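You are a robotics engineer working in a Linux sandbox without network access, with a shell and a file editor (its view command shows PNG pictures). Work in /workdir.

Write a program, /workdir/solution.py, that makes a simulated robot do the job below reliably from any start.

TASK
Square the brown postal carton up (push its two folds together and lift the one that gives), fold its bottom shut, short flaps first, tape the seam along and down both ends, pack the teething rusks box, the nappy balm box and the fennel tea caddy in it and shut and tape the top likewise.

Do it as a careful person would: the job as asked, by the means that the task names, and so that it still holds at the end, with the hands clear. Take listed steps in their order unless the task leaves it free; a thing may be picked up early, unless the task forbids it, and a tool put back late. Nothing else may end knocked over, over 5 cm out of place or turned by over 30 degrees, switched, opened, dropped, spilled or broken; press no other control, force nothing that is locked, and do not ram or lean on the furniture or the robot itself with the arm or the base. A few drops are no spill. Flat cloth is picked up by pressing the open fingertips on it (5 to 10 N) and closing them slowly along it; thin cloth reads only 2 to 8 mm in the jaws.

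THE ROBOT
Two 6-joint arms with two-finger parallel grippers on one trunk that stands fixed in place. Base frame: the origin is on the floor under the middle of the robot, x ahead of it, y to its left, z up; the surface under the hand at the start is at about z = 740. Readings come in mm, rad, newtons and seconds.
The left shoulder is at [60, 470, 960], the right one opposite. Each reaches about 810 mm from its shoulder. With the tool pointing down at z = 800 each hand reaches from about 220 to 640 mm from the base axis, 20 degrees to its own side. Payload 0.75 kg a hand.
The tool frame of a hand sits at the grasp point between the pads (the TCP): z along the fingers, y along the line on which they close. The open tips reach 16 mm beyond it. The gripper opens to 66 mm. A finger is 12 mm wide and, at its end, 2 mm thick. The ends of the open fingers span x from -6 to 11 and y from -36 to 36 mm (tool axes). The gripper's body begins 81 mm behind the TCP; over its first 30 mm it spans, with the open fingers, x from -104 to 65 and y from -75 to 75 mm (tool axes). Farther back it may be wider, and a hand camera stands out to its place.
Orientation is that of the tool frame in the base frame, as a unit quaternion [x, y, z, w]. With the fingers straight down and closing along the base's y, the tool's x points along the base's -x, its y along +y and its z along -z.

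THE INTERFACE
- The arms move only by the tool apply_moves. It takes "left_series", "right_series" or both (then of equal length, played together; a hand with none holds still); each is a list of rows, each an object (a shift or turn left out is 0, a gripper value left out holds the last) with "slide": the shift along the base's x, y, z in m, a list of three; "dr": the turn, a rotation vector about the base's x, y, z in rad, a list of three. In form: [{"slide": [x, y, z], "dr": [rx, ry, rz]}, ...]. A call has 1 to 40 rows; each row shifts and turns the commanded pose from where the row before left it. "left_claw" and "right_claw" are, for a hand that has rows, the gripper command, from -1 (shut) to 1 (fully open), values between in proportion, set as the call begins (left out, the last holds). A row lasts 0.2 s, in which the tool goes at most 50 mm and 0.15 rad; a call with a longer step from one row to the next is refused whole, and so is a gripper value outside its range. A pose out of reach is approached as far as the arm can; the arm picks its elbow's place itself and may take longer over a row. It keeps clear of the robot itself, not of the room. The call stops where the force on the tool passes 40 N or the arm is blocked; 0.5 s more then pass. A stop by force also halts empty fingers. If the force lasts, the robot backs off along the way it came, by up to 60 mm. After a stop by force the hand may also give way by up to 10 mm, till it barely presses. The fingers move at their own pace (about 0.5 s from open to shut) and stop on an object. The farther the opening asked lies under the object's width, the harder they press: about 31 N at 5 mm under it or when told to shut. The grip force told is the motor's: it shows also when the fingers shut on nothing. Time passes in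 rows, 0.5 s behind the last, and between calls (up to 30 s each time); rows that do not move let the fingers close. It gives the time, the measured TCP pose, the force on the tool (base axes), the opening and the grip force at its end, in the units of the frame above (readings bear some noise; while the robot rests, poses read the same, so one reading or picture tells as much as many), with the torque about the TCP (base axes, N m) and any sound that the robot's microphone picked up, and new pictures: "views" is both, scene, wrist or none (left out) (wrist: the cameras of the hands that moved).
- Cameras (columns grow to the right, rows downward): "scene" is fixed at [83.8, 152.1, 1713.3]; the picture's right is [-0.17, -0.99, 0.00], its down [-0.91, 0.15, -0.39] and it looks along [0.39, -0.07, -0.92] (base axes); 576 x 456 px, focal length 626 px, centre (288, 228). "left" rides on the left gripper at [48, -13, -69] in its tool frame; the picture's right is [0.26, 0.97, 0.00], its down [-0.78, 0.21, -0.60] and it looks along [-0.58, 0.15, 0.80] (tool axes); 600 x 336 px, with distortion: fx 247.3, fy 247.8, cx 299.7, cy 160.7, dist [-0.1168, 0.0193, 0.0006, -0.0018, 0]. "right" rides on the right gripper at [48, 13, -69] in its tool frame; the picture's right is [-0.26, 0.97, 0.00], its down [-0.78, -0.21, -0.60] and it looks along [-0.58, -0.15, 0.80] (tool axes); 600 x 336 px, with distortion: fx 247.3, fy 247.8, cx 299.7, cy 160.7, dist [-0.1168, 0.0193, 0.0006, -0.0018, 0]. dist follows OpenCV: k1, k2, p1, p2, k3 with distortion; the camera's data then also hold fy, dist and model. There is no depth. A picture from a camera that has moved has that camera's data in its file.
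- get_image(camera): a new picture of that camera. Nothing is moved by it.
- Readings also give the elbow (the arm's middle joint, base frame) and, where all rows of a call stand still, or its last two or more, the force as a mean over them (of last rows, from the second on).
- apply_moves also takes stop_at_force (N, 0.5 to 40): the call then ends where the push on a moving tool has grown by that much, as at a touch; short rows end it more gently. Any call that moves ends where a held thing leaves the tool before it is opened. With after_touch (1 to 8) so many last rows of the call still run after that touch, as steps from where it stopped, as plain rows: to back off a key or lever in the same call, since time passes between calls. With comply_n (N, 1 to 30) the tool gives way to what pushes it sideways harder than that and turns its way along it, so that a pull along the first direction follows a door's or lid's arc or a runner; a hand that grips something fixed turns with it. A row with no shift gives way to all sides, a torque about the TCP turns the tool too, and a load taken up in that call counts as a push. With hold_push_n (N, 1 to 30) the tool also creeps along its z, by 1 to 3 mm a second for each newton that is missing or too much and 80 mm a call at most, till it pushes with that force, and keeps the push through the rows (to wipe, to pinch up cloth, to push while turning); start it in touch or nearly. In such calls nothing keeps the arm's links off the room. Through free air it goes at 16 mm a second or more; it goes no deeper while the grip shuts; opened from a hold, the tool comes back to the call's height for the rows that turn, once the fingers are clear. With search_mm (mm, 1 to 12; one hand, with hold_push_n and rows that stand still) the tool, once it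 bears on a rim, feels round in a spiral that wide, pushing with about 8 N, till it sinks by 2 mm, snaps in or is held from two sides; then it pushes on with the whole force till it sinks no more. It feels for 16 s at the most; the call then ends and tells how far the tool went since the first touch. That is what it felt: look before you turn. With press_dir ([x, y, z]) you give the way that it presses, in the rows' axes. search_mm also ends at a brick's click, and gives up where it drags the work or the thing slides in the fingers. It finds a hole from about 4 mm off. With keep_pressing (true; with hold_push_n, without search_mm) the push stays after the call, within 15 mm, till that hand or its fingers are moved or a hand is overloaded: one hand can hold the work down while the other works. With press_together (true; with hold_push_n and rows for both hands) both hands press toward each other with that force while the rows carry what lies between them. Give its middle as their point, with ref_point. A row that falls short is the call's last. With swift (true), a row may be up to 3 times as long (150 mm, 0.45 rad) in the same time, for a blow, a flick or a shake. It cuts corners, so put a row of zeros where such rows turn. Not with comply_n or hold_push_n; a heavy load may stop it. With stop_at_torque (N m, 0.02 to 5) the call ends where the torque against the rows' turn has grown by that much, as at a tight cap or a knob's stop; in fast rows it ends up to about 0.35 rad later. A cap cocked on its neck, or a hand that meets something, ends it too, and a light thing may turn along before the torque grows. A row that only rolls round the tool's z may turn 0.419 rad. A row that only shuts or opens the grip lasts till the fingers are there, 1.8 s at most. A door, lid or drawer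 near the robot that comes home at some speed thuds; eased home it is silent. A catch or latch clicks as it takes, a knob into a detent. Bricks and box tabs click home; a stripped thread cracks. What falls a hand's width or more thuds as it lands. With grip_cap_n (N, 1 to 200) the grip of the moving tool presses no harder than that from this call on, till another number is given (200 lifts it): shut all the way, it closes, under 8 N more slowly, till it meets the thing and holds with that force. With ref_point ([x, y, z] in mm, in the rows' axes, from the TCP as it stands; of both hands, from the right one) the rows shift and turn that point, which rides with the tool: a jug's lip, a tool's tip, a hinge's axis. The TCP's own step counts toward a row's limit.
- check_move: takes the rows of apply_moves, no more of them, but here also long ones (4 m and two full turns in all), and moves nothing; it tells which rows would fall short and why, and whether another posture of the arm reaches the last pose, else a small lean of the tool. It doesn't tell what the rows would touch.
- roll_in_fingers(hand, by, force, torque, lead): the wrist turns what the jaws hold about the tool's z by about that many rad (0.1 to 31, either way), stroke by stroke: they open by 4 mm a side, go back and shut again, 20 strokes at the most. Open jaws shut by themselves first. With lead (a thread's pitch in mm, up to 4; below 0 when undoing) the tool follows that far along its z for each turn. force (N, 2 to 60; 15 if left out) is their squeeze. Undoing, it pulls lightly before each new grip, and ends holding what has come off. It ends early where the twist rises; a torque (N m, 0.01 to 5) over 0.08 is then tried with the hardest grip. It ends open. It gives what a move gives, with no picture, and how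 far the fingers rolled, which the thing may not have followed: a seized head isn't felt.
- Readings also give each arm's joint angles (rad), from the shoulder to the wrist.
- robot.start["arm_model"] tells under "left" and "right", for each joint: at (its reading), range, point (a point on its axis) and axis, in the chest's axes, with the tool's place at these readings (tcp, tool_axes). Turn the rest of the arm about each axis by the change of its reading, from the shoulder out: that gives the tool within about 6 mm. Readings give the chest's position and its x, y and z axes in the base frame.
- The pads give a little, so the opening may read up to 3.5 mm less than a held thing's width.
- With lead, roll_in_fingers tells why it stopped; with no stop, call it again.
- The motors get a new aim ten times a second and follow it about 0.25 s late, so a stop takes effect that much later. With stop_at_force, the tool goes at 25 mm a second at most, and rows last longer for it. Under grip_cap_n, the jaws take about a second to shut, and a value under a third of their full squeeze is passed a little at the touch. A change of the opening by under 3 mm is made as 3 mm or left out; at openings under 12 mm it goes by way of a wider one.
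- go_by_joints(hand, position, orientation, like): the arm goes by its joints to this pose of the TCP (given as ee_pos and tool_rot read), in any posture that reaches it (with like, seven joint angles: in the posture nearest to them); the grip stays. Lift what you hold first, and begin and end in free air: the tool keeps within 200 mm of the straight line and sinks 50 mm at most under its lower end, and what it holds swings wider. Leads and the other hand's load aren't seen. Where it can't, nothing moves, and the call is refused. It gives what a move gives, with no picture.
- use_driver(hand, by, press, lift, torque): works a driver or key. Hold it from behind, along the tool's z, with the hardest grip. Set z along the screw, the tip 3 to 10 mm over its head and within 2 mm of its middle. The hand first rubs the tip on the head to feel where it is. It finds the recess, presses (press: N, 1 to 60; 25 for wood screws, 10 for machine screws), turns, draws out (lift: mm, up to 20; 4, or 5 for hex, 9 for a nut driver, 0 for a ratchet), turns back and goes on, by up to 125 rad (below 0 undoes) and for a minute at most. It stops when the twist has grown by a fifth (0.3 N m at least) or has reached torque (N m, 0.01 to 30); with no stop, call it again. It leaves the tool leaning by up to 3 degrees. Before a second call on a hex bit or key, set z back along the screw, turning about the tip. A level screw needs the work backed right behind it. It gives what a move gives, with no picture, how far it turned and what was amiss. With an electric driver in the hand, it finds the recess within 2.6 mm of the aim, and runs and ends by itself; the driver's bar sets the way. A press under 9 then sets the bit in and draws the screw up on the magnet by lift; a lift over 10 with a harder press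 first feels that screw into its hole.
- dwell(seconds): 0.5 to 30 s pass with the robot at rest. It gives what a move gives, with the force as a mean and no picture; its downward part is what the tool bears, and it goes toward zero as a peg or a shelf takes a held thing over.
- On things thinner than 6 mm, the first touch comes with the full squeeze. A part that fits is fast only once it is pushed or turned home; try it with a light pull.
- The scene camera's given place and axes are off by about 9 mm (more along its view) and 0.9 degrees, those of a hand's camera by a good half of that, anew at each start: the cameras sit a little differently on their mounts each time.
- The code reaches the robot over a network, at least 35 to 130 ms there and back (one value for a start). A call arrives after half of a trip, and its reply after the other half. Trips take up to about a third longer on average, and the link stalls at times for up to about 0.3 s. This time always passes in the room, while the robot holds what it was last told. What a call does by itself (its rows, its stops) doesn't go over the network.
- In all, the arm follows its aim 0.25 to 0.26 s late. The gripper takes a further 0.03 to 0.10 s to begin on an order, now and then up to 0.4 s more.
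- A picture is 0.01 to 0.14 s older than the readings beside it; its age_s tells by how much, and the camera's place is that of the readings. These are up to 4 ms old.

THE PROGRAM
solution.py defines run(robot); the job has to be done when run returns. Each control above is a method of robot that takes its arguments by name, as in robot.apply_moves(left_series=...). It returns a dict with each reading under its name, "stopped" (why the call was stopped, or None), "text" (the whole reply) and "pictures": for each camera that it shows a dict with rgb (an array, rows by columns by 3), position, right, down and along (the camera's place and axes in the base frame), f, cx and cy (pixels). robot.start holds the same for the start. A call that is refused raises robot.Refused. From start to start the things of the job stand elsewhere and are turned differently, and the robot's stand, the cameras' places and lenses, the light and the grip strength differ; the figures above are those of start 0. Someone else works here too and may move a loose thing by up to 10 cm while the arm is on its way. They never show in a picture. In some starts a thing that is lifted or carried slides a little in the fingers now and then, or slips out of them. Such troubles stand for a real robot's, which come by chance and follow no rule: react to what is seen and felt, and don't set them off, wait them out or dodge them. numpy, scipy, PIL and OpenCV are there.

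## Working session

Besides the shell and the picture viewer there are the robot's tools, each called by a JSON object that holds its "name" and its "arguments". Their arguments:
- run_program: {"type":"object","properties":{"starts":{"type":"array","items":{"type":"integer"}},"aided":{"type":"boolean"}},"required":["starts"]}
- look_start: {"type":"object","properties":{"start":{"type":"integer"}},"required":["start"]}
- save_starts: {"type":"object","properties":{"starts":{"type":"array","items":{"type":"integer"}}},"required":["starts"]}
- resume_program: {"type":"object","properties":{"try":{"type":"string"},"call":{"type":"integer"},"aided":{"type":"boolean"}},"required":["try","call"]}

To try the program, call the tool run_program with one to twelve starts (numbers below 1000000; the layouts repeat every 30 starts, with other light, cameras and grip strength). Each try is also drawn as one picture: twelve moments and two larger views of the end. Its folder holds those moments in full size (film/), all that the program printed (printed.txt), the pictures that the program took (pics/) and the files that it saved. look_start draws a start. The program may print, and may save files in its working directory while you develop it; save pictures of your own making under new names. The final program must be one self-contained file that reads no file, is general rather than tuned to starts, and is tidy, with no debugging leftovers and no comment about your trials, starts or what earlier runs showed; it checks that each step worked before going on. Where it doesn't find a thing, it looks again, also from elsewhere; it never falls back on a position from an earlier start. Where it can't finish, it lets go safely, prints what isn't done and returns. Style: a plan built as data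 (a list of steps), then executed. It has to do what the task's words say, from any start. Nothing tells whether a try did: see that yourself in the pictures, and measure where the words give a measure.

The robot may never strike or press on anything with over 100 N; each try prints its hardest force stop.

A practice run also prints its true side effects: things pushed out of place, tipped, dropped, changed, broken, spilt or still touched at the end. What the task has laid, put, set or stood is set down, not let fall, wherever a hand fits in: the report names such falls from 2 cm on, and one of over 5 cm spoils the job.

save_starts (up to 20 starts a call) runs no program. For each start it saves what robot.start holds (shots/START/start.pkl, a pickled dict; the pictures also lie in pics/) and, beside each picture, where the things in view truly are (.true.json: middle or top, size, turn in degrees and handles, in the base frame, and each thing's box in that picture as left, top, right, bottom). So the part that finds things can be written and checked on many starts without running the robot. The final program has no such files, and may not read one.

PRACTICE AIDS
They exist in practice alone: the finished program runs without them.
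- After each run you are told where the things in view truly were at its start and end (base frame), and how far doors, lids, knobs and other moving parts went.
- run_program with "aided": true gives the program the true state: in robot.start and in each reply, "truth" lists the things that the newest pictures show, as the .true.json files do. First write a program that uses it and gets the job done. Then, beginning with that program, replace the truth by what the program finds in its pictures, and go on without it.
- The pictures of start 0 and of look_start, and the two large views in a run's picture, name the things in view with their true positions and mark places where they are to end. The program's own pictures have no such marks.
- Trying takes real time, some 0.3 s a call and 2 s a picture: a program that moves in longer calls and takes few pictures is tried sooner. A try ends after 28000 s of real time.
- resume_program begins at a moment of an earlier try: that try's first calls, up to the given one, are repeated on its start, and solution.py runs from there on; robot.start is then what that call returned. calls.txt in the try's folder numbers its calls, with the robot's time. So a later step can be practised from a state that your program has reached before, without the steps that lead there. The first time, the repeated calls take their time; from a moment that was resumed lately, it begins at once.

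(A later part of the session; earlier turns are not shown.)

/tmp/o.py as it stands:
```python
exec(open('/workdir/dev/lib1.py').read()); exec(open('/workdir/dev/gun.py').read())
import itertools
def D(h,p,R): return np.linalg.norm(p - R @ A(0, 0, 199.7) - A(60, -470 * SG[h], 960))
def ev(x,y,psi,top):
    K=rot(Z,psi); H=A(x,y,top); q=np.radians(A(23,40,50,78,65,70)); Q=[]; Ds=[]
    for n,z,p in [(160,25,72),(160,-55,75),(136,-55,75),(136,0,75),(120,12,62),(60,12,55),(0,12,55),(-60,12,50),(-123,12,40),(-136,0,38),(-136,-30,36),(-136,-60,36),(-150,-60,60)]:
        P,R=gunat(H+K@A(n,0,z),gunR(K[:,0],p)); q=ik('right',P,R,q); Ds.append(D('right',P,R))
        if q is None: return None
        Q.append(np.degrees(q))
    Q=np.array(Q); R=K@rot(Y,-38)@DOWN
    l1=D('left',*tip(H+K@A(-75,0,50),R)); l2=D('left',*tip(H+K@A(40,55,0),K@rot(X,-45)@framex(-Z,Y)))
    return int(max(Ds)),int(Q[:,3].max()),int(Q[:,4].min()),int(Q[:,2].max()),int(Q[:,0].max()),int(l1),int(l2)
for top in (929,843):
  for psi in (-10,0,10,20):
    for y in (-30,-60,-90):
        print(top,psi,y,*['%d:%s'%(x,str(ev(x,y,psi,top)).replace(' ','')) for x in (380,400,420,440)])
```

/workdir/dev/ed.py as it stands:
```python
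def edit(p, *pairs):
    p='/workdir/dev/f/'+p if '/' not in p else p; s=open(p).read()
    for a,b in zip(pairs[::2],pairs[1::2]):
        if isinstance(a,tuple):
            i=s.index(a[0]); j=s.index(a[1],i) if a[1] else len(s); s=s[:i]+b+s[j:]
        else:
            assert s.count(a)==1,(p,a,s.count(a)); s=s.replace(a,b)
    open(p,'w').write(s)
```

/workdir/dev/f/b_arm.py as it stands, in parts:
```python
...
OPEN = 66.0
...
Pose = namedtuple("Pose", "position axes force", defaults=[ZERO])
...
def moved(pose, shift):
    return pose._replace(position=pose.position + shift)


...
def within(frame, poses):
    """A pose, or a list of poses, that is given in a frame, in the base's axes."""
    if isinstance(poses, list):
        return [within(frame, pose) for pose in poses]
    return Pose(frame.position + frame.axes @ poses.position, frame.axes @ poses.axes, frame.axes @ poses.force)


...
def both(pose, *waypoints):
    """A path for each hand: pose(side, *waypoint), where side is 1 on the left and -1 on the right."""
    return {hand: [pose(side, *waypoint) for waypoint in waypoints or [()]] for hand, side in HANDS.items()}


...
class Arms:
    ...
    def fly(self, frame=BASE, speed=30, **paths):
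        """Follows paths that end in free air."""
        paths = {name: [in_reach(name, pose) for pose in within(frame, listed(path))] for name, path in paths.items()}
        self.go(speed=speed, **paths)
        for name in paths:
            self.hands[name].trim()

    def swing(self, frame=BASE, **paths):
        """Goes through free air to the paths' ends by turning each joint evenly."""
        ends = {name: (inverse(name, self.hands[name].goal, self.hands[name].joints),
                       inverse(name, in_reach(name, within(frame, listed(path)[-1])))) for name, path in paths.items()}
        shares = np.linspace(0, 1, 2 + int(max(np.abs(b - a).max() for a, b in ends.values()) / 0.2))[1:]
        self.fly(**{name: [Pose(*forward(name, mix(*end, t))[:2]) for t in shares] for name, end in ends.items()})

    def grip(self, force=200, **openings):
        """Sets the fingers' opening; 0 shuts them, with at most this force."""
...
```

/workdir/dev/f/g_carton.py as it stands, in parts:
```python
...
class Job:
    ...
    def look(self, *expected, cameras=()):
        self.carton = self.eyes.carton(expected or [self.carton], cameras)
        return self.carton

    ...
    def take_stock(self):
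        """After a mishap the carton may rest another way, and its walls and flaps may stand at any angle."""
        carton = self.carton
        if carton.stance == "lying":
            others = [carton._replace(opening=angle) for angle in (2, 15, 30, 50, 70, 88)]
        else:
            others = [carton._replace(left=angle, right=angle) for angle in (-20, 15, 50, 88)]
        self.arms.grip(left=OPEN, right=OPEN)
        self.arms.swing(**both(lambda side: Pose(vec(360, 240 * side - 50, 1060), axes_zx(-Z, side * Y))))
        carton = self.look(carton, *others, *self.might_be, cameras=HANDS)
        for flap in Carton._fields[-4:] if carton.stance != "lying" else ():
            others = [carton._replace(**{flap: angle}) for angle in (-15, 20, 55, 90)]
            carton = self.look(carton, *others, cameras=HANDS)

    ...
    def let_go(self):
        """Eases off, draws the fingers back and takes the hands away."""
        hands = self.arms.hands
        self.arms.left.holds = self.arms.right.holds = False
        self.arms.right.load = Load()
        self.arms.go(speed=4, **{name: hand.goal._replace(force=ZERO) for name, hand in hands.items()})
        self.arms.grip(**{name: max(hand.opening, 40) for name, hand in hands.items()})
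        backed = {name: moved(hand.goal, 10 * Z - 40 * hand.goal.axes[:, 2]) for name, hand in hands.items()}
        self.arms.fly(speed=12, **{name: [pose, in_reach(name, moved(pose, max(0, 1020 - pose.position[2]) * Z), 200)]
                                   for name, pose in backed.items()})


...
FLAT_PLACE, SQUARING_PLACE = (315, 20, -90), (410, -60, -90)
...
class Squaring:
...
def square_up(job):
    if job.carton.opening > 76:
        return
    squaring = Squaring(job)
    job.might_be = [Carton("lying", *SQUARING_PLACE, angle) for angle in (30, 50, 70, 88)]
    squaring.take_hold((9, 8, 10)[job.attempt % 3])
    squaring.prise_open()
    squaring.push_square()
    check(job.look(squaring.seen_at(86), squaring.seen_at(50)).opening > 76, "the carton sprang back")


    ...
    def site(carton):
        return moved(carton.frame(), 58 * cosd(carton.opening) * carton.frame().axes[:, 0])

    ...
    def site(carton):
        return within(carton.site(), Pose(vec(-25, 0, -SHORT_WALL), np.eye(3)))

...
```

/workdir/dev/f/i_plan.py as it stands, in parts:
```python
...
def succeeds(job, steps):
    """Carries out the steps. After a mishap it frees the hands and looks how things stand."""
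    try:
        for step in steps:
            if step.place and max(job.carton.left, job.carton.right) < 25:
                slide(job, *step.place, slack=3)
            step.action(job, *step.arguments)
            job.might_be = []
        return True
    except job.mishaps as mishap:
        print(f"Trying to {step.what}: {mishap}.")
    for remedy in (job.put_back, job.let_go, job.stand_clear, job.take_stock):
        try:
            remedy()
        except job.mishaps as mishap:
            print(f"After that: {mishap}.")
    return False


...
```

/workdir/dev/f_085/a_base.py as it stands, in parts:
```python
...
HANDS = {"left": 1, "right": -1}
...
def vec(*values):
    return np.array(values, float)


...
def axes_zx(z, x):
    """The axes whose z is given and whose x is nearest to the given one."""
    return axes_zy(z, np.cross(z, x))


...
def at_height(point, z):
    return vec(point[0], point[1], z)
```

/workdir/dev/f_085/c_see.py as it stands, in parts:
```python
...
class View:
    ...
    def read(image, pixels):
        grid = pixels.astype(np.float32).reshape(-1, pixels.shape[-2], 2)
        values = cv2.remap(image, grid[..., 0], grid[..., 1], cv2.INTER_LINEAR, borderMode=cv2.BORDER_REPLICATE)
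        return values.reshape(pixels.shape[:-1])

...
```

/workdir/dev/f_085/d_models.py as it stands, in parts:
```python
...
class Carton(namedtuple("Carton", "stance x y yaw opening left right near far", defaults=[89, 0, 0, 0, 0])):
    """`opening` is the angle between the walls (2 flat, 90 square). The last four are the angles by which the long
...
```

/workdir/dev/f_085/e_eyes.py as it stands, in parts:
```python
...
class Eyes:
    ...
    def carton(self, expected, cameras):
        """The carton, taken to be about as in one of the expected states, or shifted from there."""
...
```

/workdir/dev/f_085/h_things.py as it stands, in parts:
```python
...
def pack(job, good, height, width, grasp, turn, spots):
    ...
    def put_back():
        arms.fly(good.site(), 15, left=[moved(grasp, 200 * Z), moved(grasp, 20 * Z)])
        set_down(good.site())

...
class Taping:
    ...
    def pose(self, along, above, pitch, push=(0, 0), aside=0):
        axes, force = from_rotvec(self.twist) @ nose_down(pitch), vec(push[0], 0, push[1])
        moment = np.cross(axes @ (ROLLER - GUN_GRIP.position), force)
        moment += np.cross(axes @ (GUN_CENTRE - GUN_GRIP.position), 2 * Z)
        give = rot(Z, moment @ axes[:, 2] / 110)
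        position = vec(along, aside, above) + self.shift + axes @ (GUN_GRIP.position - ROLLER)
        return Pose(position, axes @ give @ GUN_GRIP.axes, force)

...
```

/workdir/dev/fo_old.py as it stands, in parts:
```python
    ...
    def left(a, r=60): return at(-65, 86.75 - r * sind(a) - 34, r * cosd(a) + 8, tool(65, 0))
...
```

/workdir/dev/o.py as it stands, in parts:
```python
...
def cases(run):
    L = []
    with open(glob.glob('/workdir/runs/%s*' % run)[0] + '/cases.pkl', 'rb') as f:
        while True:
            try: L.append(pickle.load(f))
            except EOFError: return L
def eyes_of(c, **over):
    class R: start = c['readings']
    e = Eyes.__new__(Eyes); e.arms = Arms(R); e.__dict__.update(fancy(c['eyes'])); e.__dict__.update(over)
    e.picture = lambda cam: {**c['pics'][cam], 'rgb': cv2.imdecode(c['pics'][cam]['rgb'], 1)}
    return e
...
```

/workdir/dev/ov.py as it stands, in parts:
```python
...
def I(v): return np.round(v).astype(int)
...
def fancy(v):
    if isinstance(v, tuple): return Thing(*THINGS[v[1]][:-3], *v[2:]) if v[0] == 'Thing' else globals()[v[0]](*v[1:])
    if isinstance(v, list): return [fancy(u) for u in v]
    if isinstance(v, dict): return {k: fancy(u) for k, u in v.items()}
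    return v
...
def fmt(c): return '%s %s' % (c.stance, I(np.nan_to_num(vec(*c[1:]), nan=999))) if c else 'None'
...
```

```bash
cd /workdir; sed -n 140,312p dev/f/c_see.py; cat > /tmp/t.py <<'E'
exec(open('/workdir/dev/o.py').read())
c=[c for c in cases('089_start34') if c['n']==505][0]
e=eyes_of(c); exp,cams=fancy(c['args'])
_f=fit
def fit(views,*a):
    r=_f(views,*a); print(len(views), I(r.x[:8]), round(r.score,1), np.round(r.found,2)); return r
for x in exp: print(fmt(x))
try: print(e.carton(exp,cams))
except Trouble as x: print(x)
E
python3 /tmp/t.py | cut -c1-100 | awk '!/^1 / || n++<14'
```

```text
        grid = pixels.astype(np.float32).reshape(-1, pixels.shape[-2], 2)
        values = cv2.remap(image, grid[..., 0], grid[..., 1], cv2.INTER_LINEAR, borderMode=cv2.BORDER_REPLICATE)
        return values.reshape(pixels.shape[:-1])

    def likeness(self, colour):
        """How much each pixel looks like that colour, from 0 to 1."""
        if colour == "dark":
            return -1.5 * self.light
        if colour not in self.maps:
            (a, b), wide = TINTS[colour]
            along = (self.warm * a + self.sunny * b) / (a * a + b * b)
            aside = np.abs(self.warm * b - self.sunny * a) / (a * a + b * b)
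            like = ramp(along, 0, 1) * ramp(aside, 2 * wide, wide) * (ramp(along, 2.8, 2) if colour == "kraft" else 1)
            self.maps[colour] = like.astype(np.float32)
        return self.maps[colour]


def corners_of(parts):
    return np.concatenate([origin + solid.corners @ axes.T for origin, axes, solid in parts])


Outline = namedtuple("Outline", "ends share normal colour")


def points_on(parts, ends, share):
    corners = corners_of(parts)
    return corners[ends[:, 0]] + (corners[ends[:, 1]] - corners[ends[:, 0]]) * share[:, None]


def outline(view, parts, error, spacing):
    """Points on the visible edges: the edge's corners, how far along it, the outward normal in the picture, and the
    colour that ends there ("" where only the shading changes)."""
    eye = view.camera(error)[0]
    edges, first = [], 0
    for k, (origin, axes, solid) in enumerate(parts):
        facing = solid.normals @ (axes.T @ (eye - origin)) > solid.offsets
        one, other = facing[solid.edges[:, 2]], facing[solid.edges[:, 3]]
        rows = np.c_[solid.edges[:, :2] + first, np.full(len(one), k), one != other]
        edges.append(rows[(one != other) | (one & other & solid.creased)])
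        first += len(solid.corners)
    edges = np.concatenate(edges)
    a, b = corners_of(parts)[edges[:, :2].T]
    sight = eye - (a + b) / 2
    length = np.linalg.norm(np.cross(b - a, sight), axis=1) / (sight ** 2).sum(1) * view.K[0, 0]
    counts = np.minimum(60, length / spacing + 0.6).astype(int)
    share = np.concatenate([(np.arange(count) + 0.5) / max(count, 1) for count in counts])
    edges = np.repeat(edges, counts, axis=0)
    ends, index, rim = edges[:, :2], edges[:, 2], edges[:, 3] > 0

    points = points_on(parts, ends, share)
    pixels = view.project(points, error)
    along = view.project(points_on(parts, ends, share + 0.01), error) - pixels
    normal = np.c_[along[:, 1], -along[:, 0]] / (np.linalg.norm(along, axis=1)[:, None] + 1e-9)
    middles = np.array([origin + axes @ solid.middle for origin, axes, solid in parts])
    inward = view.project(points + 0.02 * (middles[index] - points), error) - pixels
    normal *= np.where((inward * normal).sum(1) > 0, -1, 1)[:, None]

    everything = parts + view.blind
    depth = np.linalg.norm(points - eye, axis=1)
    visible = view.inside(pixels) & (cast(everything, eye, (points - eye) / depth[:, None])[0] > depth - 1)
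    beside = np.clip(5 * view.K[0, 0] / depth, 2, 5)[:, None] * normal
    behind, which, far_normal = cast(everything, eye, view.rays(pixels + beside, error))
    near_normal = cast(parts, eye, view.rays(pixels - beside, error))[2]
    colours = np.array([part.solid.colour for part in everything] + ["none"])
    differs = colours[which] != colours[index]
    shaded = (np.abs(behind - depth) > 25) | ((far_normal * near_normal).sum(1) < 0.8)
    keep = visible & (which < len(parts)) & (differs | shaded)
    return Outline(ends[keep], share[keep], normal[keep], np.where(rim & differs, colours[index], "")[keep])


def steps_near(view, pixels, normal, colours, reach):
    """The four clearest steps in the picture along each normal: how many pixels away, and how clear (0 to 1)."""
    offsets = np.arange(-reach - 2, reach + 2.1, 0.5)
    tangent = np.c_[-normal[:, 1], normal[:, 0]]

    def fall(image, k):
        line = pixels[k, None] + offsets[:, None] * normal[k, None]
        profile = sum(view.read(image, line + aside * tangent[k, None]) for aside in (-2, 0, 2)) / 3
        return profile[:, :-4] - profile[:, 4:]

    steep = np.zeros((len(pixels), len(offsets) - 4))
    for colour in set(colours):
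        k = colours == colour
        if colour:
            steep[k] = fall(view.likeness(colour), k) / 0.25
        else:
            steep[k] = np.sqrt(sum(fall(image, k) ** 2 for image in (view.light, view.warm, view.sunny))) / 0.09
    before, here, after = steep[:, :-2], steep[:, 1:-1], steep[:, 2:]
    peaks = np.where((here > before) & (here >= after) & (here > 0.2), here, 0)
    best = np.argsort(-peaks, 1)[:, :4]
    before, here, after, peaks = (np.take_along_axis(v, best, 1) for v in (before, here, after, peaks))
    between = 0.25 * np.clip((before - after) / np.minimum(before - 2 * here + after, -1e-6), -1, 1)
    return offsets[3:-3][best] + between, peaks ** 2 / (1 + peaks ** 2)


Fit = namedtuple("Fit", "x cov found score")


def fit(views, model, guess, cov, start=None):
    """Moves a model's parameters, known with this covariance, until its edges lie on those in the pictures.

    model(x) gives the parts, and `views` maps the place in x of each camera's error to its view. The result has the
    parameters, their covariance, the share of the outline that was found in each view, and a score to compare by."""
    variances, directions = np.linalg.eigh(cov)
    root = (directions * np.sqrt(np.abs(variances)))[:, variances > 1e-8]
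    strayed = np.linalg.pinv(root) @ ((guess if start is None else start) - guess)
    random, count = np.random.default_rng(0), len(strayed)
    for farthest, tries, spacing in ((45, 120, 8), (10, 10, 5), (4, 1, 5))[0 if start is None else 1:]:
        x = guess + root @ strayed
        parts, nudged = model(x), [(near, model(near)) for near in x + 0.05 * root.T]
        rows = []
        for k, view in views.items():
            ends, share, normal, colours = outline(view, parts, x[k:k + 6], spacing)
            if len(ends):
                pixels = view.project(points_on(parts, ends, share), x[k:k + 6])
                shifted = vec(*[view.project(points_on(other, ends, share), near[k:k + 6]) for near, other in nudged])
                slopes = ((shifted - pixels) * normal).sum(2).T / 0.05
                reach = np.clip(2.5 * np.sqrt((slopes ** 2).sum(1).mean()), 4, farthest)
                rows.append((slopes, *steps_near(view, pixels, normal, colours, reach), np.full(len(ends), reach),
                             (colours != "") | (colours == "").all(), np.full(len(ends), k)))
        if not rows:
            return Fit(guess, cov, np.zeros(len(views)), 0.0)
        slopes, steps, clear, reach, rim, source = map(np.concatenate, zip(*rows))
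        weight = np.where(rim, 1, 0.5) / 6
        products = (slopes[:, :, None] * slopes[:, None]).reshape(len(slopes), -1)
        moves = random.normal(size=(tries, count))
        moves *= np.minimum(1, 0.6 * reach.max() / np.sqrt(((moves @ slopes.T) ** 2).mean(1) + 1e-9))[:, None]
        moves[0] = 0
        for width in np.geomspace(max(1.5, reach.max() / 4), 1.2, 12):
            miss = steps - (moves @ slopes.T)[..., None]
            pull = clear * np.exp(-0.5 * (miss / width) ** 2)
            support = pull.sum(2)
            pull *= (weight / (support + 0.2) / width ** 2)[..., None]
            curvature = (pull.sum(2) @ products).reshape(tries, count, -1) + np.eye(count)
            moves += np.linalg.solve(curvature, ((pull * miss).sum(2) @ slopes - strayed - moves)[..., None])[..., 0]
        scores = np.log1p(support / 0.2) @ weight - 0.5 * ((strayed + moves) ** 2).sum(1)
        best = np.argmax(scores)
        strayed = strayed + moves[best]
    found = vec(*[((support[best] > 0.15) & rim)[source == k].sum() / max(1, rim[source == k].sum()) for k in views])
    score = scores[best] - 0.8 * weight.sum()
    return Fit(guess + root @ strayed, root @ np.linalg.inv(curvature[best]) @ root.T, found, score)


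def search(view, thing, colour, reach, turns):
    """The thing, shifted by up to `reach` and turned by one of `turns` to where its colour fits the picture best."""
    corners = corners_of([part for part in thing.parts() if part.solid.colour == colour])
    middle = vec(thing.x, thing.y, corners[:, 2].mean())
    radius = 1.3 * np.linalg.norm(corners - middle, axis=1).max()
    step = radius / 24
    offsets = step * np.arange(-24 - int(reach / step), 25 + int(reach / step))
    plane = middle + np.stack(np.meshgrid(offsets, offsets, [0], indexing="ij"), -1).reshape(-1, 3)
    rays = (plane - view.eye) / np.linalg.norm(plane - view.eye, axis=1)[:, None]
    pixels, shape = view.project(plane), (len(offsets), -1)
    seen = (view.inside(pixels) & (cast(view.blind, view.eye, rays)[1] < 0)).reshape(shape).astype(np.float32)
    like = seen * view.read(view.likeness(colour), pixels.reshape(*shape, 2))
    central = rays[np.abs(plane - middle).max(1) < 24.5 * step]

    def mean(mask):
        total, count = (cv2.matchTemplate(image, mask, cv2.TM_CCORR) for image in (like, seen))
        return total / (count + 0.15 * mask.sum() + 1e-6)

    finds = []
    for turn in turns:
        turned = thing._replace(yaw=thing.yaw + turn)
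        parts = turned.parts()
        coloured = vec(*[part.solid.colour == colour for part in parts], False)
        mask = coloured[cast(parts, view.eye, central)[1]].reshape(49, 49).astype(np.float32)
        score = mean(mask) - mean(cv2.dilate(mask, np.ones((7, 7))) - mask)
        shift = offsets[24 + np.array(np.unravel_index(score.argmax(), score.shape))]
        finds.append((score.max(), turned._replace(x=thing.x + shift[0], y=thing.y + shift[1])))
    return max(finds, key=lambda find: find[0])[1]


on end [409 -24   0  88   0   4   0   2]
on end [409 -24   0  88 -20 -20   0   2]
on end [409 -24   0  88  15  15   0   2]
on end [409 -24   0  88  50  50   0   2]
on end [409 -24   0  88  88  88   0   2]
upright [378  45   0  89   0   0   0   0]
1 [422 -24   1  88   1   3   1   2] -12.2 [0.2]
1 [422 -24   1  88 -20 -20   1   2] -15.4 [0.2]
1 [422 -13   1  88  16  20   1   1] -12.6 [0.3]
1 [422 -25   1  88  51  49   1   1] -13.2 [0.2]
1 [422 -24   1  88  88  88   1   1] -13.0 [0.2]
1 [372  21   1  88   3  -2   0   0] 4.5 [0.6]
1 [391  32 -27  88   4   4   0   1] -12.5 [0.2]
1 [419  57   1  88 -18 -25   3   0] -4.7 [0.6]
1 [336  32 -35  89  15  13   0   2] -15.8 [0.1]
1 [421  19   2  89  52  50   2   2] 3.2 [0.7]
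1 [421  18   2  89  88  89   2   2] 3.2 [0.7]
1 [372  21   1  88   3  -2   0   0] 5.7 [0.6]
1 [422 -22   2  89   0   4   1  -1] -21.0 [0.1]
1 [422 -21   2  89   1   4   1  -2] -18.2 [0.]
3 [423 -18   2  88   2   3   1  -1] -48.8 [0.3 0.1 0. ]
3 [418  52   1  87 -20 -22   3   0] -37.2 [0.5 0.1 0.1]
3 [420  18   2  90  90  89   2  -4] -34.9 [0.7 0.  0.2]
3 [419  18   2  90  50  48   2  -2] -31.0 [0.7 0.1 0.2]
3 [374  17   0  87   8 -10  -1  -1] -17.1 [0.3 0.5 0.2]
3 [374  18   0  87   2 -10   0  -1] -16.8 [0.3 0.6 0.2]
the carton isn't to be seen as expected
```

```bash
cd /workdir; python3 - <<'E'
exec(open('dev/ed.py').read())
edit('dev/f/g_carton.py',
('''        carton = self.carton
        if carton.stance == "lying":''', '''        for flap in Carton._fields'''),
'''        def variants(carton):
            if carton.stance == "lying":
                return [carton._replace(opening=angle) for angle in (2, 15, 30, 50, 70, 88)]
            return [carton._replace(left=angle, right=angle) for angle in (-25, 0, 20, 50, 88)]

        self.arms.grip(left=OPEN, right=OPEN)
        self.arms.swing(**both(lambda side: Pose(vec(360, 240 * side - 50, 1060), axes_zx(-Z, side * Y))))
        others = [variant for carton in (self.carton, *self.might_be) for variant in variants(carton)]
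        carton = self.look(self.carton, *others, cameras=HANDS)
''',
'''[Carton("lying", *SQUARING_PLACE, angle) for angle in (30, 50, 70, 88)]''', '''[Carton("lying", *SQUARING_PLACE)]''')
E
cat > /tmp/t.py <<'E'
exec(open('/workdir/dev/o.py').read())
last=None
for c in cases('089_start67'):
    t=c['T'].get('cream goods tray')
    if t and (last is None or np.linalg.norm(vec(*t['centre'])-last)>1.5): print(c['n'], c['step'], t['centre'], t['yaw']); last=vec(*t['centre'])
E
python3 /tmp/t.py; cut -c1-130 runs/089_start67/log.txt | grep -v "^!!" | awk '/===== 12/{p=1} /===== 15/{p=0} p' | awk '/carton 3/{c++; if(c>1)next} !/carton 3/{c=0} {print}'
```

```text
5 survey [406.0, 319.0, 747.0] -88.0
758 pack [419.0, 367.0, 747.0] -103.0
===== 12 pack call 654 t1240
657 teething [491 322 -88] err [1.7 -2.4 -0.4]
659 teething [491 322 -88] err [0.9 -1.4 -0.3]
661 teething [491 322 -88] err [1.8 -1. -0.7]
666 STOP stopped in row 5 (left hand): the held thing left the tool; the commanded pose is now the
TROUBLE stopped in row 5 (left hand): the held thing left the tool; the commanded pose is now the measured one
675 carton 3 upright [375 53 2 88 -24 -24 1 0] err [-0.7 -1.4 -0. ] [0 0 0 0 0] 3.3s
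===== 12 pack call 687 t1279
690 teething [488 324 -89] err [4.3 -0.5 0. ]
692 teething [488 324 -89] err [1.1 0.4 0.2]
694 teething [488 324 -89] err [1.7 0.3 -0.2]
701 carton 1 upright [375 53 2 88 -24 -24 1 0] err [-1.5 -1. -0.1] [0 0 1 0 0] 0.3s
708 COLOUR kraft median 0.00 33 of 33
===== 13 pack call 709 t1341
712 nappy ba [316 317 -84] err [3.1 0. -0.7]
714 nappy ba [316 317 -84] err [2.3 -0.8 -0.9]
716 nappy ba [316 317 -84] err [2.8 -2. -1. ]
723 carton 1 upright [375 53 2 88 -24 -24 1 0] err [-1.6 -1.5 -0.2] [0 0 1 0 0] 0.3s
TROUBLE injected
728 STOP stopped in row 35 (left hand): the force on the tool passed its limit at 51 N (the reading
740 carton 3 upright [356 134 -9 88 -29 -23 -1 0] err [-0.2 1. -0.1] [0 1 -1 -1 -1] 4.3s
764 carton 1 upright [376 46 0 88 -29 -23 -1 0] err [-0.4 0.9 -0.1] [0 0 0 -1 0] 0.4s
===== 13 pack call 764 t1457
767 nappy ba [316 299 -82] err [2.4 1. -2.2]
770 nappy ba [316 299 -82] err [2.1 0.4 -2.7]
772 nappy ba [316 299 -82] err [-0.9 5.9 0.4]
774 nappy ba [316 299 -82] err [-0.5 6.1 -0.7]
781 carton 1 upright [376 46 0 88 -29 -23 -1 0] err [-0.4 0.2 -0.2] [0 0 0 -1 0] 0.4s
788 COLOUR kraft median 0.28 58 of 58
===== 14 pack call 789 t1504
792 fennel t [417 367 -90] err [1.7 1.7 0. ]
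794 fennel t [417 367 -90] err [2. 1.5 0. ]
796 fennel t [417 367 -90] err [1.5 1.9 0. ]
803 carton 1 upright [376 46 0 88 -29 -23 -1 0] err [0.8 -0.2 -0.4] [0 0 -1 -2 0] 0.4s
810 COLOUR kraft median 0.17 64 of 64
```

```bash
cd /workdir; python3 - <<'E'
exec(open('dev/ed.py').read())
edit('dev/f/g_carton.py', '''max(0, 1020 - pose.position[2])''', '''max(0, 1090 - pose.position[2])''')
edit('dev/f/i_plan.py', '''job.let_go, job.stand_clear, job.take_stock''', '''job.let_go, job.take_stock''')
edit('dev/f/h_things.py',
'''        arms.fly(good.site(), 15, left=[moved(grasp, 200 * Z), moved(grasp, 20 * Z)])
''', '''        here, over, near = arms.left.goal, *within(good.site(), [moved(grasp, 200 * Z), moved(grasp, 20 * Z)])
        arms.fly(speed=15, left=[here._replace(position=at_height(here.position, over.position[2])), over, near])
''')
E
dev/B fault=61@2:38,4:9,11:13,13:18,18:12/63@2:24,4:7,6:9,12:17,18:9,20:70
```

```text
(no output)
```

{"name": "run_program", "arguments": {"starts": [61,63,68,69,70,71], "aided": true}}

```text
start 61: the program ran to its end; ended at 397 s after 182 calls; force stops 1, the hardest at 40 N; side effects: none; picture: runs/090_start61/film.png
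truly, at the start (base frame, mm): brown postal carton middle [381.0, 5.0, 742.0], turned -86.0 degrees; teething rusks box middle [516.0, 367.0, 779.0], turned -68.0 degrees; brown postal carton inside top [337.0, 2.0, 828.0], turned -86.0 degrees; nappy balm box middle [354.0, 302.0, 761.0], turned -64.0 degrees; fennel tea caddy middle [436.0, 334.0, 780.0], turned -68.0 degrees; brown postal carton left bottom flap middle [289.0, 34.0, 749.0], turned to 0.0 degrees (shut 90.0, open 0.0); brown postal carton front bottom flap middle [288.0, -1.0, 742.0], turned to 0.0 degrees (shut 90.0, open 0.0); brown postal carton left wall middle [379.0, 40.0, 749.0], turned to 2.0 degrees (shut 90.0, open 0.0); brown postal carton back bottom flap middle [300.0, -171.0, 752.0], turned to 0.0 degrees (shut 90.0, open 0.0); cream goods tray middle [437.0, 335.0, 747.0], turned -68.0 degrees; brown postal carton left top flap middle [468.0, 47.0, 749.0], turned to 0.0 degrees (shut 90.0, open 0.0); brown postal carton back wall middle [393.0, -164.0, 752.0], turned to 178.0 degrees (shut 90.0, open 0.0); brown postal carton front top flap middle [475.0, 12.0, 742.0], turned to 0.0 degrees (shut 90.0, open 0.0); brown postal carton back top flap middle [487.0, -158.0, 752.0], turned to 0.0 degrees (shut 90.0, open 0.0)
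truly, at the end (base frame, mm): brown postal carton middle [278.0, -80.0, 876.0], turned -32.0 degrees; teething rusks box middle [516.0, 367.0, 779.0], turned -68.0 degrees; brown postal carton inside top [324.0, -6.0, 921.0], turned -32.0 degrees; nappy balm box middle [354.0, 302.0, 761.0], turned -64.0 degrees; fennel tea caddy middle [436.0, 334.0, 780.0], turned -68.0 degrees; brown postal carton right bottom flap middle [462.0, -115.0, 966.0], turned to 2.4 degrees (shut 90.0, open 0.0); brown postal carton left bottom flap middle [258.0, 12.0, 966.0], turned to 1.6 degrees (shut 90.0, open 0.0); brown postal carton front bottom flap middle [274.0, -87.0, 970.0], turned to -10.1 degrees (shut 90.0, open 0.0); brown postal carton back bottom flap middle [446.0, -16.0, 969.0], turned to -11.9 degrees (shut 90.0, open 0.0); brown postal carton right wall middle [463.0, -117.0, 876.0], turned to 49.7 degrees (shut 90.0, open 0.0); brown postal carton left wall middle [257.0, 13.0, 876.0], turned to 49.7 degrees (shut 90.0, open 0.0); brown postal carton back wall middle [442.0, -24.0, 876.0], turned to 130.3 degrees (shut 90.0, open 0.0); red tape gun middle [466.0, -395.0, 769.0], turned 27.0 degrees; brown postal carton right top flap middle [463.0, -117.0, 787.0], turned to 0.0 degrees (shut 90.0, open 0.0); brown postal carton left top flap middle [257.0, 14.0, 787.0], turned to -1.3 degrees (shut 90.0, open 0.0); brown postal carton front top flap middle [279.0, -79.0, 783.0], turned to 1.4 degrees (shut 90.0, open 0.0)
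truly, parts that move: brown postal carton left bottom flap turns from 90 (shut) to 0 (open) degrees: 0 at the start, -0.4 to 1.6 on the way, 1.6 at the end; brown postal carton front bottom flap turns from 90 (shut) to 0 (open) degrees: 0 at the start, -31.2 to 0.1 on the way, -10.1 at the end; brown postal carton left wall turns from 90 (shut) to 0 (open) degrees: 2 at the start, 2 to 131.9 on the way, 49.7 at the end; brown postal carton back bottom flap turns from 90 (shut) to 0 (open) degrees: 0 at the start, -36.8 to 0.1 on the way, -11.9 at the end; brown postal carton left top flap turns from 90 (shut) to 0 (open) degrees: 0 at the start, -1.5 to 0 on the way, -1.3 at the end; brown postal carton back wall turns from 90 (shut) to 0 (open) degrees: 178 at the start, 48.1 to 178 on the way, 130.3 at the end; brown postal carton front top flap turns from 90 (shut) to 0 (open) degrees: 0 at the start, 0 to 1.4 on the way, 1.4 at the end; brown postal carton back top flap turns from 90 (shut) to 0 (open) degrees: 0 at the start, -6.2 to 0.5 on the way, -0.1 at the end
Trying to square the carton up: injected.
Trying to spread the long bottom flaps: injected.
Trying to fold the short bottom flaps: stopped in row 38 (right hand): the force on the tool passed its limit at 40 N (the readings are from after the stop); the commanded pose is now the measured one.
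After that: the carton isn't to be seen as expected.
Trying to fold the short bottom flaps: the carton isn't to be seen as expected.
After that: the carton isn't to be seen as expected.
Trying to fold the short bottom flaps: the carton isn't to be seen as expected.
After that: the carton isn't to be seen as expected.
Trying to fold the short bottom flaps: the carton isn't to be seen as expected.
After that: the carton isn't to be seen as expected.
Not done: fold the short bottom flaps; turn the seam toward the gun; fold the long bottom flaps; hold the bottom shut; tape the bottom; tip the carton over; set it on its bottom; pack the teething rusks box; pack the nappy balm box; pack the fennel tea caddy; turn the carton for its short flaps; fold the short top flaps; turn the seam toward the gun; fold the long top flaps; hold the top shut; tape the top; take the hands away

start 63: the program ran to its end; ended at 1727 s after 855 calls; force stops 0; side effects: none; picture: runs/090_start63/film.png
truly, at the start (base frame, mm): brown postal carton middle [441.0, 16.0, 742.0], turned -91.0 degrees; teething rusks box middle [494.0, 307.0, 779.0], turned -87.0 degrees; brown postal carton inside top [397.0, 17.0, 828.0], turned -91.0 degrees; nappy balm box middle [319.0, 299.0, 761.0], turned -83.0 degrees; fennel tea caddy middle [407.0, 303.0, 780.0], turned -87.0 degrees; brown postal carton front bottom flap middle [348.0, 17.0, 742.0], turned to 0.0 degrees (shut 90.0, open 0.0); brown postal carton left bottom flap middle [352.0, 53.0, 749.0], turned to 0.0 degrees (shut 90.0, open 0.0); cream goods tray middle [409.0, 303.0, 747.0], turned -87.0 degrees; brown postal carton back bottom flap middle [345.0, -152.0, 752.0], turned to 0.0 degrees (shut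 90.0, open 0.0); brown postal carton left wall middle [442.0, 51.0, 749.0], turned to 2.0 degrees (shut 90.0, open 0.0); brown postal carton back wall middle [439.0, -154.0, 752.0], turned to 178.0 degrees (shut 90.0, open 0.0); brown postal carton left top flap middle [532.0, 50.0, 749.0], turned to 0.0 degrees (shut 90.0, open 0.0); brown postal carton front top flap middle [535.0, 15.0, 742.0], turned to 0.0 degrees (shut 90.0, open 0.0); brown postal carton back top flap middle [533.0, -155.0, 752.0], turned to 0.0 degrees (shut 90.0, open 0.0)
truly, at the end (base frame, mm): brown postal carton middle [368.0, 13.0, 792.0], turned 13.0 degrees; cream goods tray middle [409.0, 303.0, 747.0], turned -87.0 degrees; red tape gun middle [463.0, -413.0, 769.0], turned 30.0 degrees; brown postal carton back wall middle [410.0, -155.0, 792.0], turned to 91.5 degrees (shut 90.0, open 0.0); brown postal carton back top flap middle [400.0, -113.0, 843.0], turned to 89.9 degrees (shut 90.0, open 0.0); brown postal carton left top flap middle [312.0, -88.0, 839.0], turned to 90.0 degrees (shut 90.0, open 0.0); brown postal carton left wall middle [270.0, -98.0, 792.0], turned to 88.5 degrees (shut 90.0, open 0.0); brown postal carton front top flap middle [377.0, -29.0, 843.0], turned to 90.3 degrees (shut 90.0, open 0.0); brown postal carton right top flap middle [466.0, -55.0, 835.0], turned to 95.4 degrees (shut 90.0, open 0.0); brown postal carton right wall middle [508.0, -44.0, 792.0], turned to 88.5 degrees (shut 90.0, open 0.0)
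truly, parts that move: brown postal carton front bottom flap turns from 90 (shut) to 0 (open) degrees: 0 at the start, -31.3 to 90.6 on the way, 90.1 at the end; brown postal carton left bottom flap turns from 90 (shut) to 0 (open) degrees: 0 at the start, -1.4 to 157.8 on the way, 89.8 at the end; brown postal carton back bottom flap turns from 90 (shut) to 0 (open) degrees: 0 at the start, -32.4 to 90.5 on the way, 90.1 at the end; brown postal carton left wall turns from 90 (shut) to 0 (open) degrees: 2 at the start, 2 to 135 on the way, 88.5 at the end; brown postal carton back wall turns from 90 (shut) to 0 (open) degrees: 178 at the start, 45 to 178 on the way, 91.5 at the end; brown postal carton left top flap turns from 90 (shut) to 0 (open) degrees: 0 at the start, -0.3 to 93 on the way, 90 at the end; brown postal carton front top flap turns from 90 (shut) to 0 (open) degrees: 0 at the start, -51.2 to 90.3 on the way, 90.3 at the end; brown postal carton back top flap turns from 90 (shut) to 0 (open) degrees: 0 at the start, -52.5 to 90.4 on the way, 89.9 at the end
Trying to square the carton up: injected.
Trying to spread the long bottom flaps: injected.
Trying to turn the seam toward the gun: injected.
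Trying to fold the long bottom flaps: the left long flap doesn't go down.
Trying to pack the teething rusks box: injected.
Trying to fold the long top flaps: injected.
Trying to tape the top: injected.
The carton is packed and taped.

start 68: the program ran to its end; ended at 1089 s after 561 calls; force stops 0; side effects: none; picture: runs/090_start68/film.png
truly, at the start (base frame, mm): brown postal carton middle [434.0, 19.0, 742.0], turned -74.0 degrees; teething rusks box middle [552.0, 276.0, 779.0], turned -96.0 degrees; brown postal carton inside top [391.0, 6.0, 828.0], turned -74.0 degrees; nappy balm box middle [378.0, 293.0, 761.0], turned -92.0 degrees; fennel tea caddy middle [465.0, 284.0, 780.0], turned -96.0 degrees; brown postal carton front bottom flap middle [344.0, -8.0, 742.0], turned to 0.0 degrees (shut 90.0, open 0.0); brown postal carton back bottom flap middle [392.0, -171.0, 752.0], turned to 0.0 degrees (shut 90.0, open 0.0); brown postal carton left bottom flap middle [338.0, 27.0, 749.0], turned to 0.0 degrees (shut 90.0, open 0.0); brown postal carton back wall middle [482.0, -144.0, 752.0], turned to 178.0 degrees (shut 90.0, open 0.0); brown postal carton left wall middle [424.0, 52.0, 749.0], turned to 2.0 degrees (shut 90.0, open 0.0); cream goods tray middle [467.0, 284.0, 747.0], turned -96.0 degrees; brown postal carton front top flap middle [524.0, 45.0, 742.0], turned to 0.0 degrees (shut 90.0, open 0.0); brown postal carton left top flap middle [510.0, 78.0, 749.0], turned to 0.0 degrees (shut 90.0, open 0.0); brown postal carton back top flap middle [572.0, -118.0, 752.0], turned to 0.0 degrees (shut 90.0, open 0.0); red tape gun middle [405.0, -388.0, 769.0], turned 32.0 degrees; postal carton leaflet middle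 [758.0, -88.0, 873.0], turned -80.0 degrees
truly, at the end (base frame, mm): brown postal carton middle [368.0, 15.0, 792.0], turned 13.0 degrees; red tape gun middle [411.0, -385.0, 769.0], turned 33.0 degrees; cream goods tray middle [468.0, 284.0, 747.0], turned -96.0 degrees; brown postal carton back wall middle [407.0, -154.0, 792.0], turned to 90.3 degrees (shut 90.0, open 0.0); brown postal carton back top flap middle [397.0, -112.0, 843.0], turned to 89.9 degrees (shut 90.0, open 0.0); brown postal carton left top flap middle [310.0, -87.0, 839.0], turned to 90.0 degrees (shut 90.0, open 0.0); brown postal carton left wall middle [268.0, -97.0, 792.0], turned to 89.7 degrees (shut 90.0, open 0.0); brown postal carton front top flap middle [377.0, -27.0, 843.0], turned to 90.3 degrees (shut 90.0, open 0.0); brown postal carton right top flap middle [464.0, -52.0, 835.0], turned to 95.8 degrees (shut 90.0, open 0.0); brown postal carton right wall middle [506.0, -43.0, 792.0], turned to 89.7 degrees (shut 90.0, open 0.0)
truly, parts that move: brown postal carton front bottom flap turns from 90 (shut) to 0 (open) degrees: 0 at the start, -32.7 to 90.9 on the way, 90.1 at the end; brown postal carton back bottom flap turns from 90 (shut) to 0 (open) degrees: 0 at the start, -32.8 to 90.8 on the way, 90 at the end; brown postal carton left bottom flap turns from 90 (shut) to 0 (open) degrees: 0 at the start, 0 to 157.5 on the way, 89.8 at the end; brown postal carton back wall turns from 90 (shut) to 0 (open) degrees: 178 at the start, 45 to 178 on the way, 90.3 at the end; brown postal carton left wall turns from 90 (shut) to 0 (open) degrees: 2 at the start, 2 to 135 on the way, 89.7 at the end; brown postal carton front top flap turns from 90 (shut) to 0 (open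) degrees: 0 at the start, -50.6 to 90.3 on the way, 90.3 at the end; brown postal carton left top flap turns from 90 (shut) to 0 (open) degrees: 0 at the start, 0 to 93.2 on the way, 90 at the end; brown postal carton back top flap turns from 90 (shut) to 0 (open) degrees: 0 at the start, -51.3 to 90.3 on the way, 89.9 at the end
The carton is packed and taped.

start 69: the program ran to its end; ended at 1136 s after 562 calls; force stops 0; side effects: none; picture: runs/090_start69/film.png
truly, at the start (base frame, mm): brown postal carton middle [406.0, 2.0, 742.0], turned -69.0 degrees; teething rusks box middle [574.0, 266.0, 779.0], turned -96.0 degrees; brown postal carton inside top [364.0, -14.0, 828.0], turned -69.0 degrees; nappy balm box middle [400.0, 284.0, 761.0], turned -92.0 degrees; fennel tea caddy middle [488.0, 275.0, 780.0], turned -96.0 degrees; brown postal carton left bottom flap middle [309.0, 3.0, 749.0], turned to 0.0 degrees (shut 90.0, open 0.0); brown postal carton front bottom flap middle [318.0, -31.0, 742.0], turned to 0.0 degrees (shut 90.0, open 0.0); brown postal carton left wall middle [393.0, 35.0, 749.0], turned to 2.0 degrees (shut 90.0, open 0.0); cream goods tray middle [490.0, 275.0, 747.0], turned -96.0 degrees; brown postal carton back bottom flap middle [378.0, -190.0, 752.0], turned to 0.0 degrees (shut 90.0, open 0.0); brown postal carton back wall middle [466.0, -157.0, 752.0], turned to 178.0 degrees (shut 90.0, open 0.0); brown postal carton left top flap middle [477.0, 67.0, 749.0], turned to 0.0 degrees (shut 90.0, open 0.0); brown postal carton front top flap middle [493.0, 36.0, 742.0], turned to 0.0 degrees (shut 90.0, open 0.0); brown postal carton back top flap middle [554.0, -123.0, 752.0], turned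 to 0.0 degrees (shut 90.0, open 0.0)
truly, at the end (base frame, mm): brown postal carton middle [358.0, 18.0, 792.0], turned 13.0 degrees; brown postal carton back wall middle [402.0, -150.0, 792.0], turned to 92.1 degrees (shut 90.0, open 0.0); brown postal carton back top flap middle [393.0, -108.0, 843.0], turned to 89.9 degrees (shut 90.0, open 0.0); cream goods tray middle [490.0, 275.0, 747.0], turned -96.0 degrees; brown postal carton left top flap middle [303.0, -81.0, 839.0], turned to 90.0 degrees (shut 90.0, open 0.0); brown postal carton left wall middle [261.0, -92.0, 792.0], turned to 87.9 degrees (shut 90.0, open 0.0); red tape gun middle [562.0, -387.0, 769.0], turned 22.0 degrees; brown postal carton front top flap middle [367.0, -24.0, 843.0], turned to 90.3 degrees (shut 90.0, open 0.0); brown postal carton right top flap middle [457.0, -50.0, 835.0], turned to 95.5 degrees (shut 90.0, open 0.0); brown postal carton right wall middle [499.0, -39.0, 792.0], turned to 87.9 degrees (shut 90.0, open 0.0)
truly, parts that move: brown postal carton left bottom flap turns from 90 (shut) to 0 (open) degrees: 0 at the start, -0.6 to 159 on the way, 89.8 at the end; brown postal carton front bottom flap turns from 90 (shut) to 0 (open) degrees: 0 at the start, -31.3 to 90.5 on the way, 90.1 at the end; brown postal carton left wall turns from 90 (shut) to 0 (open) degrees: 2 at the start, 2 to 130.7 on the way, 87.9 at the end; brown postal carton back bottom flap turns from 90 (shut) to 0 (open) degrees: 0 at the start, -32.9 to 90.4 on the way, 90.1 at the end; brown postal carton back wall turns from 90 (shut) to 0 (open) degrees: 178 at the start, 49.3 to 178 on the way, 92.1 at the end; brown postal carton left top flap turns from 90 (shut) to 0 (open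) degrees: 0 at the start, -0.1 to 93.1 on the way, 90 at the end; brown postal carton front top flap turns from 90 (shut) to 0 (open) degrees: 0 at the start, -52.1 to 90.3 on the way, 90.3 at the end; brown postal carton back top flap turns from 90 (shut) to 0 (open) degrees: 0 at the start, -52 to 90.4 on the way, 89.9 at the end
The carton is packed and taped.

start 70: the program ran to its end; ended at 1111 s after 565 calls; force stops 0; side effects: none; picture: runs/090_start70/film.png
truly, at the start (base frame, mm): brown postal carton middle [418.0, 31.0, 742.0], turned -75.0 degrees; teething rusks box middle [473.0, 301.0, 779.0], turned -91.0 degrees; brown postal carton inside top [375.0, 19.0, 828.0], turned -75.0 degrees; nappy balm box middle [298.0, 303.0, 761.0], turned -87.0 degrees; fennel tea caddy middle [386.0, 302.0, 780.0], turned -91.0 degrees; brown postal carton left bottom flap middle [322.0, 41.0, 749.0], turned to 0.0 degrees (shut 90.0, open 0.0); brown postal carton front bottom flap middle [328.0, 6.0, 742.0], turned to 0.0 degrees (shut 90.0, open 0.0); brown postal carton left wall middle [409.0, 64.0, 749.0], turned to 2.0 degrees (shut 90.0, open 0.0); brown postal carton back bottom flap middle [372.0, -158.0, 752.0], turned to 0.0 degrees (shut 90.0, open 0.0); brown postal carton back wall middle [463.0, -133.0, 752.0], turned to 178.0 degrees (shut 90.0, open 0.0); cream goods tray middle [388.0, 302.0, 747.0], turned -91.0 degrees; brown postal carton left top flap middle [496.0, 88.0, 749.0], turned to 0.0 degrees (shut 90.0, open 0.0); brown postal carton front top flap middle [509.0, 55.0, 742.0], turned to 0.0 degrees (shut 90.0, open 0.0); brown postal carton back top flap middle [553.0, -109.0, 752.0], turned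 to 0.0 degrees (shut 90.0, open 0.0)
truly, at the end (base frame, mm): brown postal carton middle [363.0, 17.0, 792.0], turned 13.0 degrees; cream goods tray middle [388.0, 302.0, 747.0], turned -91.0 degrees; red tape gun middle [459.0, -377.0, 769.0], turned -7.0 degrees; brown postal carton back wall middle [407.0, -151.0, 792.0], turned to 92.0 degrees (shut 90.0, open 0.0); brown postal carton back top flap middle [397.0, -109.0, 843.0], turned to 89.9 degrees (shut 90.0, open 0.0); brown postal carton left top flap middle [308.0, -83.0, 839.0], turned to 90.0 degrees (shut 90.0, open 0.0); brown postal carton left wall middle [266.0, -94.0, 792.0], turned to 88.0 degrees (shut 90.0, open 0.0); brown postal carton front top flap middle [372.0, -25.0, 843.0], turned to 90.3 degrees (shut 90.0, open 0.0); brown postal carton right top flap middle [462.0, -51.0, 836.0], turned to 93.9 degrees (shut 90.0, open 0.0); brown postal carton right wall middle [504.0, -40.0, 792.0], turned to 88.0 degrees (shut 90.0, open 0.0)
truly, parts that move: brown postal carton left bottom flap turns from 90 (shut) to 0 (open) degrees: 0 at the start, 0 to 154.3 on the way, 89.8 at the end; brown postal carton front bottom flap turns from 90 (shut) to 0 (open) degrees: 0 at the start, -33.2 to 90.4 on the way, 90.1 at the end; brown postal carton left wall turns from 90 (shut) to 0 (open) degrees: 2 at the start, 2 to 134.5 on the way, 88 at the end; brown postal carton back bottom flap turns from 90 (shut) to 0 (open) degrees: 0 at the start, -33.5 to 90.5 on the way, 90.1 at the end; brown postal carton back wall turns from 90 (shut) to 0 (open) degrees: 178 at the start, 45.5 to 178 on the way, 92 at the end; brown postal carton left top flap turns from 90 (shut) to 0 (open) degrees: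 0 at the start, -0.4 to 94.6 on the way, 90 at the end; brown postal carton front top flap turns from 90 (shut) to 0 (open) degrees: 0 at the start, -50.4 to 90.3 on the way, 90.3 at the end; brown postal carton back top flap turns from 90 (shut) to 0 (open) degrees: 0 at the start, -51.7 to 90.4 on the way, 89.9 at the end
The carton is packed and taped.

start 71: the program ran to its end; ended at 1101 s after 562 calls; force stops 0; side effects: none; picture: runs/090_start71/film.png
truly, at the start (base frame, mm): brown postal carton middle [450.0, 15.0, 742.0], turned -108.0 degrees; teething rusks box middle [513.0, 284.0, 779.0], turned -95.0 degrees; brown postal carton inside top [407.0, 29.0, 828.0], turned -108.0 degrees; nappy balm box middle [339.0, 300.0, 761.0], turned -91.0 degrees; fennel tea caddy middle [426.0, 292.0, 780.0], turned -95.0 degrees; brown postal carton back bottom flap middle [308.0, -118.0, 752.0], turned to 0.0 degrees (shut 90.0, open 0.0); brown postal carton back wall middle [397.0, -147.0, 752.0], turned to 178.0 degrees (shut 90.0, open 0.0); brown postal carton front bottom flap middle [361.0, 44.0, 742.0], turned to 0.0 degrees (shut 90.0, open 0.0); brown postal carton left bottom flap middle [375.0, 76.0, 749.0], turned to 0.0 degrees (shut 90.0, open 0.0); brown postal carton left wall middle [461.0, 48.0, 749.0], turned to 2.0 degrees (shut 90.0, open 0.0); brown postal carton back top flap middle [486.0, -176.0, 752.0], turned to 0.0 degrees (shut 90.0, open 0.0); brown postal carton front top flap middle [539.0, -15.0, 742.0], turned to 0.0 degrees (shut 90.0, open 0.0); brown postal carton left top flap middle [546.0, 20.0, 749.0], turned to 0.0 degrees (shut 90.0, open 0.0); cream goods tray middle [428.0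, 292.0, 747.0], turned -95.0 degrees; red tape gun middle [421.0, -433.0, 769.0], turned -13.0 degrees
truly, at the end (base frame, mm): brown postal carton middle [363.0, 14.0, 792.0], turned 12.0 degrees; red tape gun middle [428.0, -434.0, 769.0], turned -14.0 degrees; cream goods tray middle [428.0, 292.0, 747.0], turned -95.0 degrees; brown postal carton back wall middle [406.0, -154.0, 792.0], turned to 92.1 degrees (shut 90.0, open 0.0); brown postal carton back top flap middle [397.0, -112.0, 843.0], turned to 89.9 degrees (shut 90.0, open 0.0); brown postal carton left top flap middle [307.0, -86.0, 839.0], turned to 90.0 degrees (shut 90.0, open 0.0); brown postal carton left wall middle [266.0, -97.0, 792.0], turned to 87.9 degrees (shut 90.0, open 0.0); brown postal carton front top flap middle [372.0, -28.0, 843.0], turned to 90.3 degrees (shut 90.0, open 0.0); brown postal carton right top flap middle [462.0, -55.0, 837.0], turned to 93.3 degrees (shut 90.0, open 0.0); brown postal carton right wall middle [504.0, -44.0, 792.0], turned to 87.9 degrees (shut 90.0, open 0.0)
truly, parts that move: brown postal carton back bottom flap turns from 90 (shut) to 0 (open) degrees: 0 at the start, -32.9 to 90.5 on the way, 90 at the end; brown postal carton back wall turns from 90 (shut) to 0 (open) degrees: 178 at the start, 46 to 178 on the way, 92.1 at the end; brown postal carton front bottom flap turns from 90 (shut) to 0 (open) degrees: 0 at the start, -33 to 90.4 on the way, 90.1 at the end; brown postal carton left bottom flap turns from 90 (shut) to 0 (open) degrees: 0 at the start, -0.3 to 156.1 on the way, 89.8 at the end; brown postal carton left wall turns from 90 (shut) to 0 (open) degrees: 2 at the start, 2 to 134 on the way, 87.9 at the end; brown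 postal carton back top flap turns from 90 (shut) to 0 (open) degrees: 0 at the start, -50.9 to 90.4 on the way, 89.9 at the end; brown postal carton front top flap turns from 90 (shut) to 0 (open) degrees: 0 at the start, -49.8 to 90.3 on the way, 90.3 at the end; brown postal carton left top flap turns from 90 (shut) to 0 (open) degrees: 0 at the start, -0.4 to 95.7 on the way, 90 at the end
The carton is packed and taped.
```

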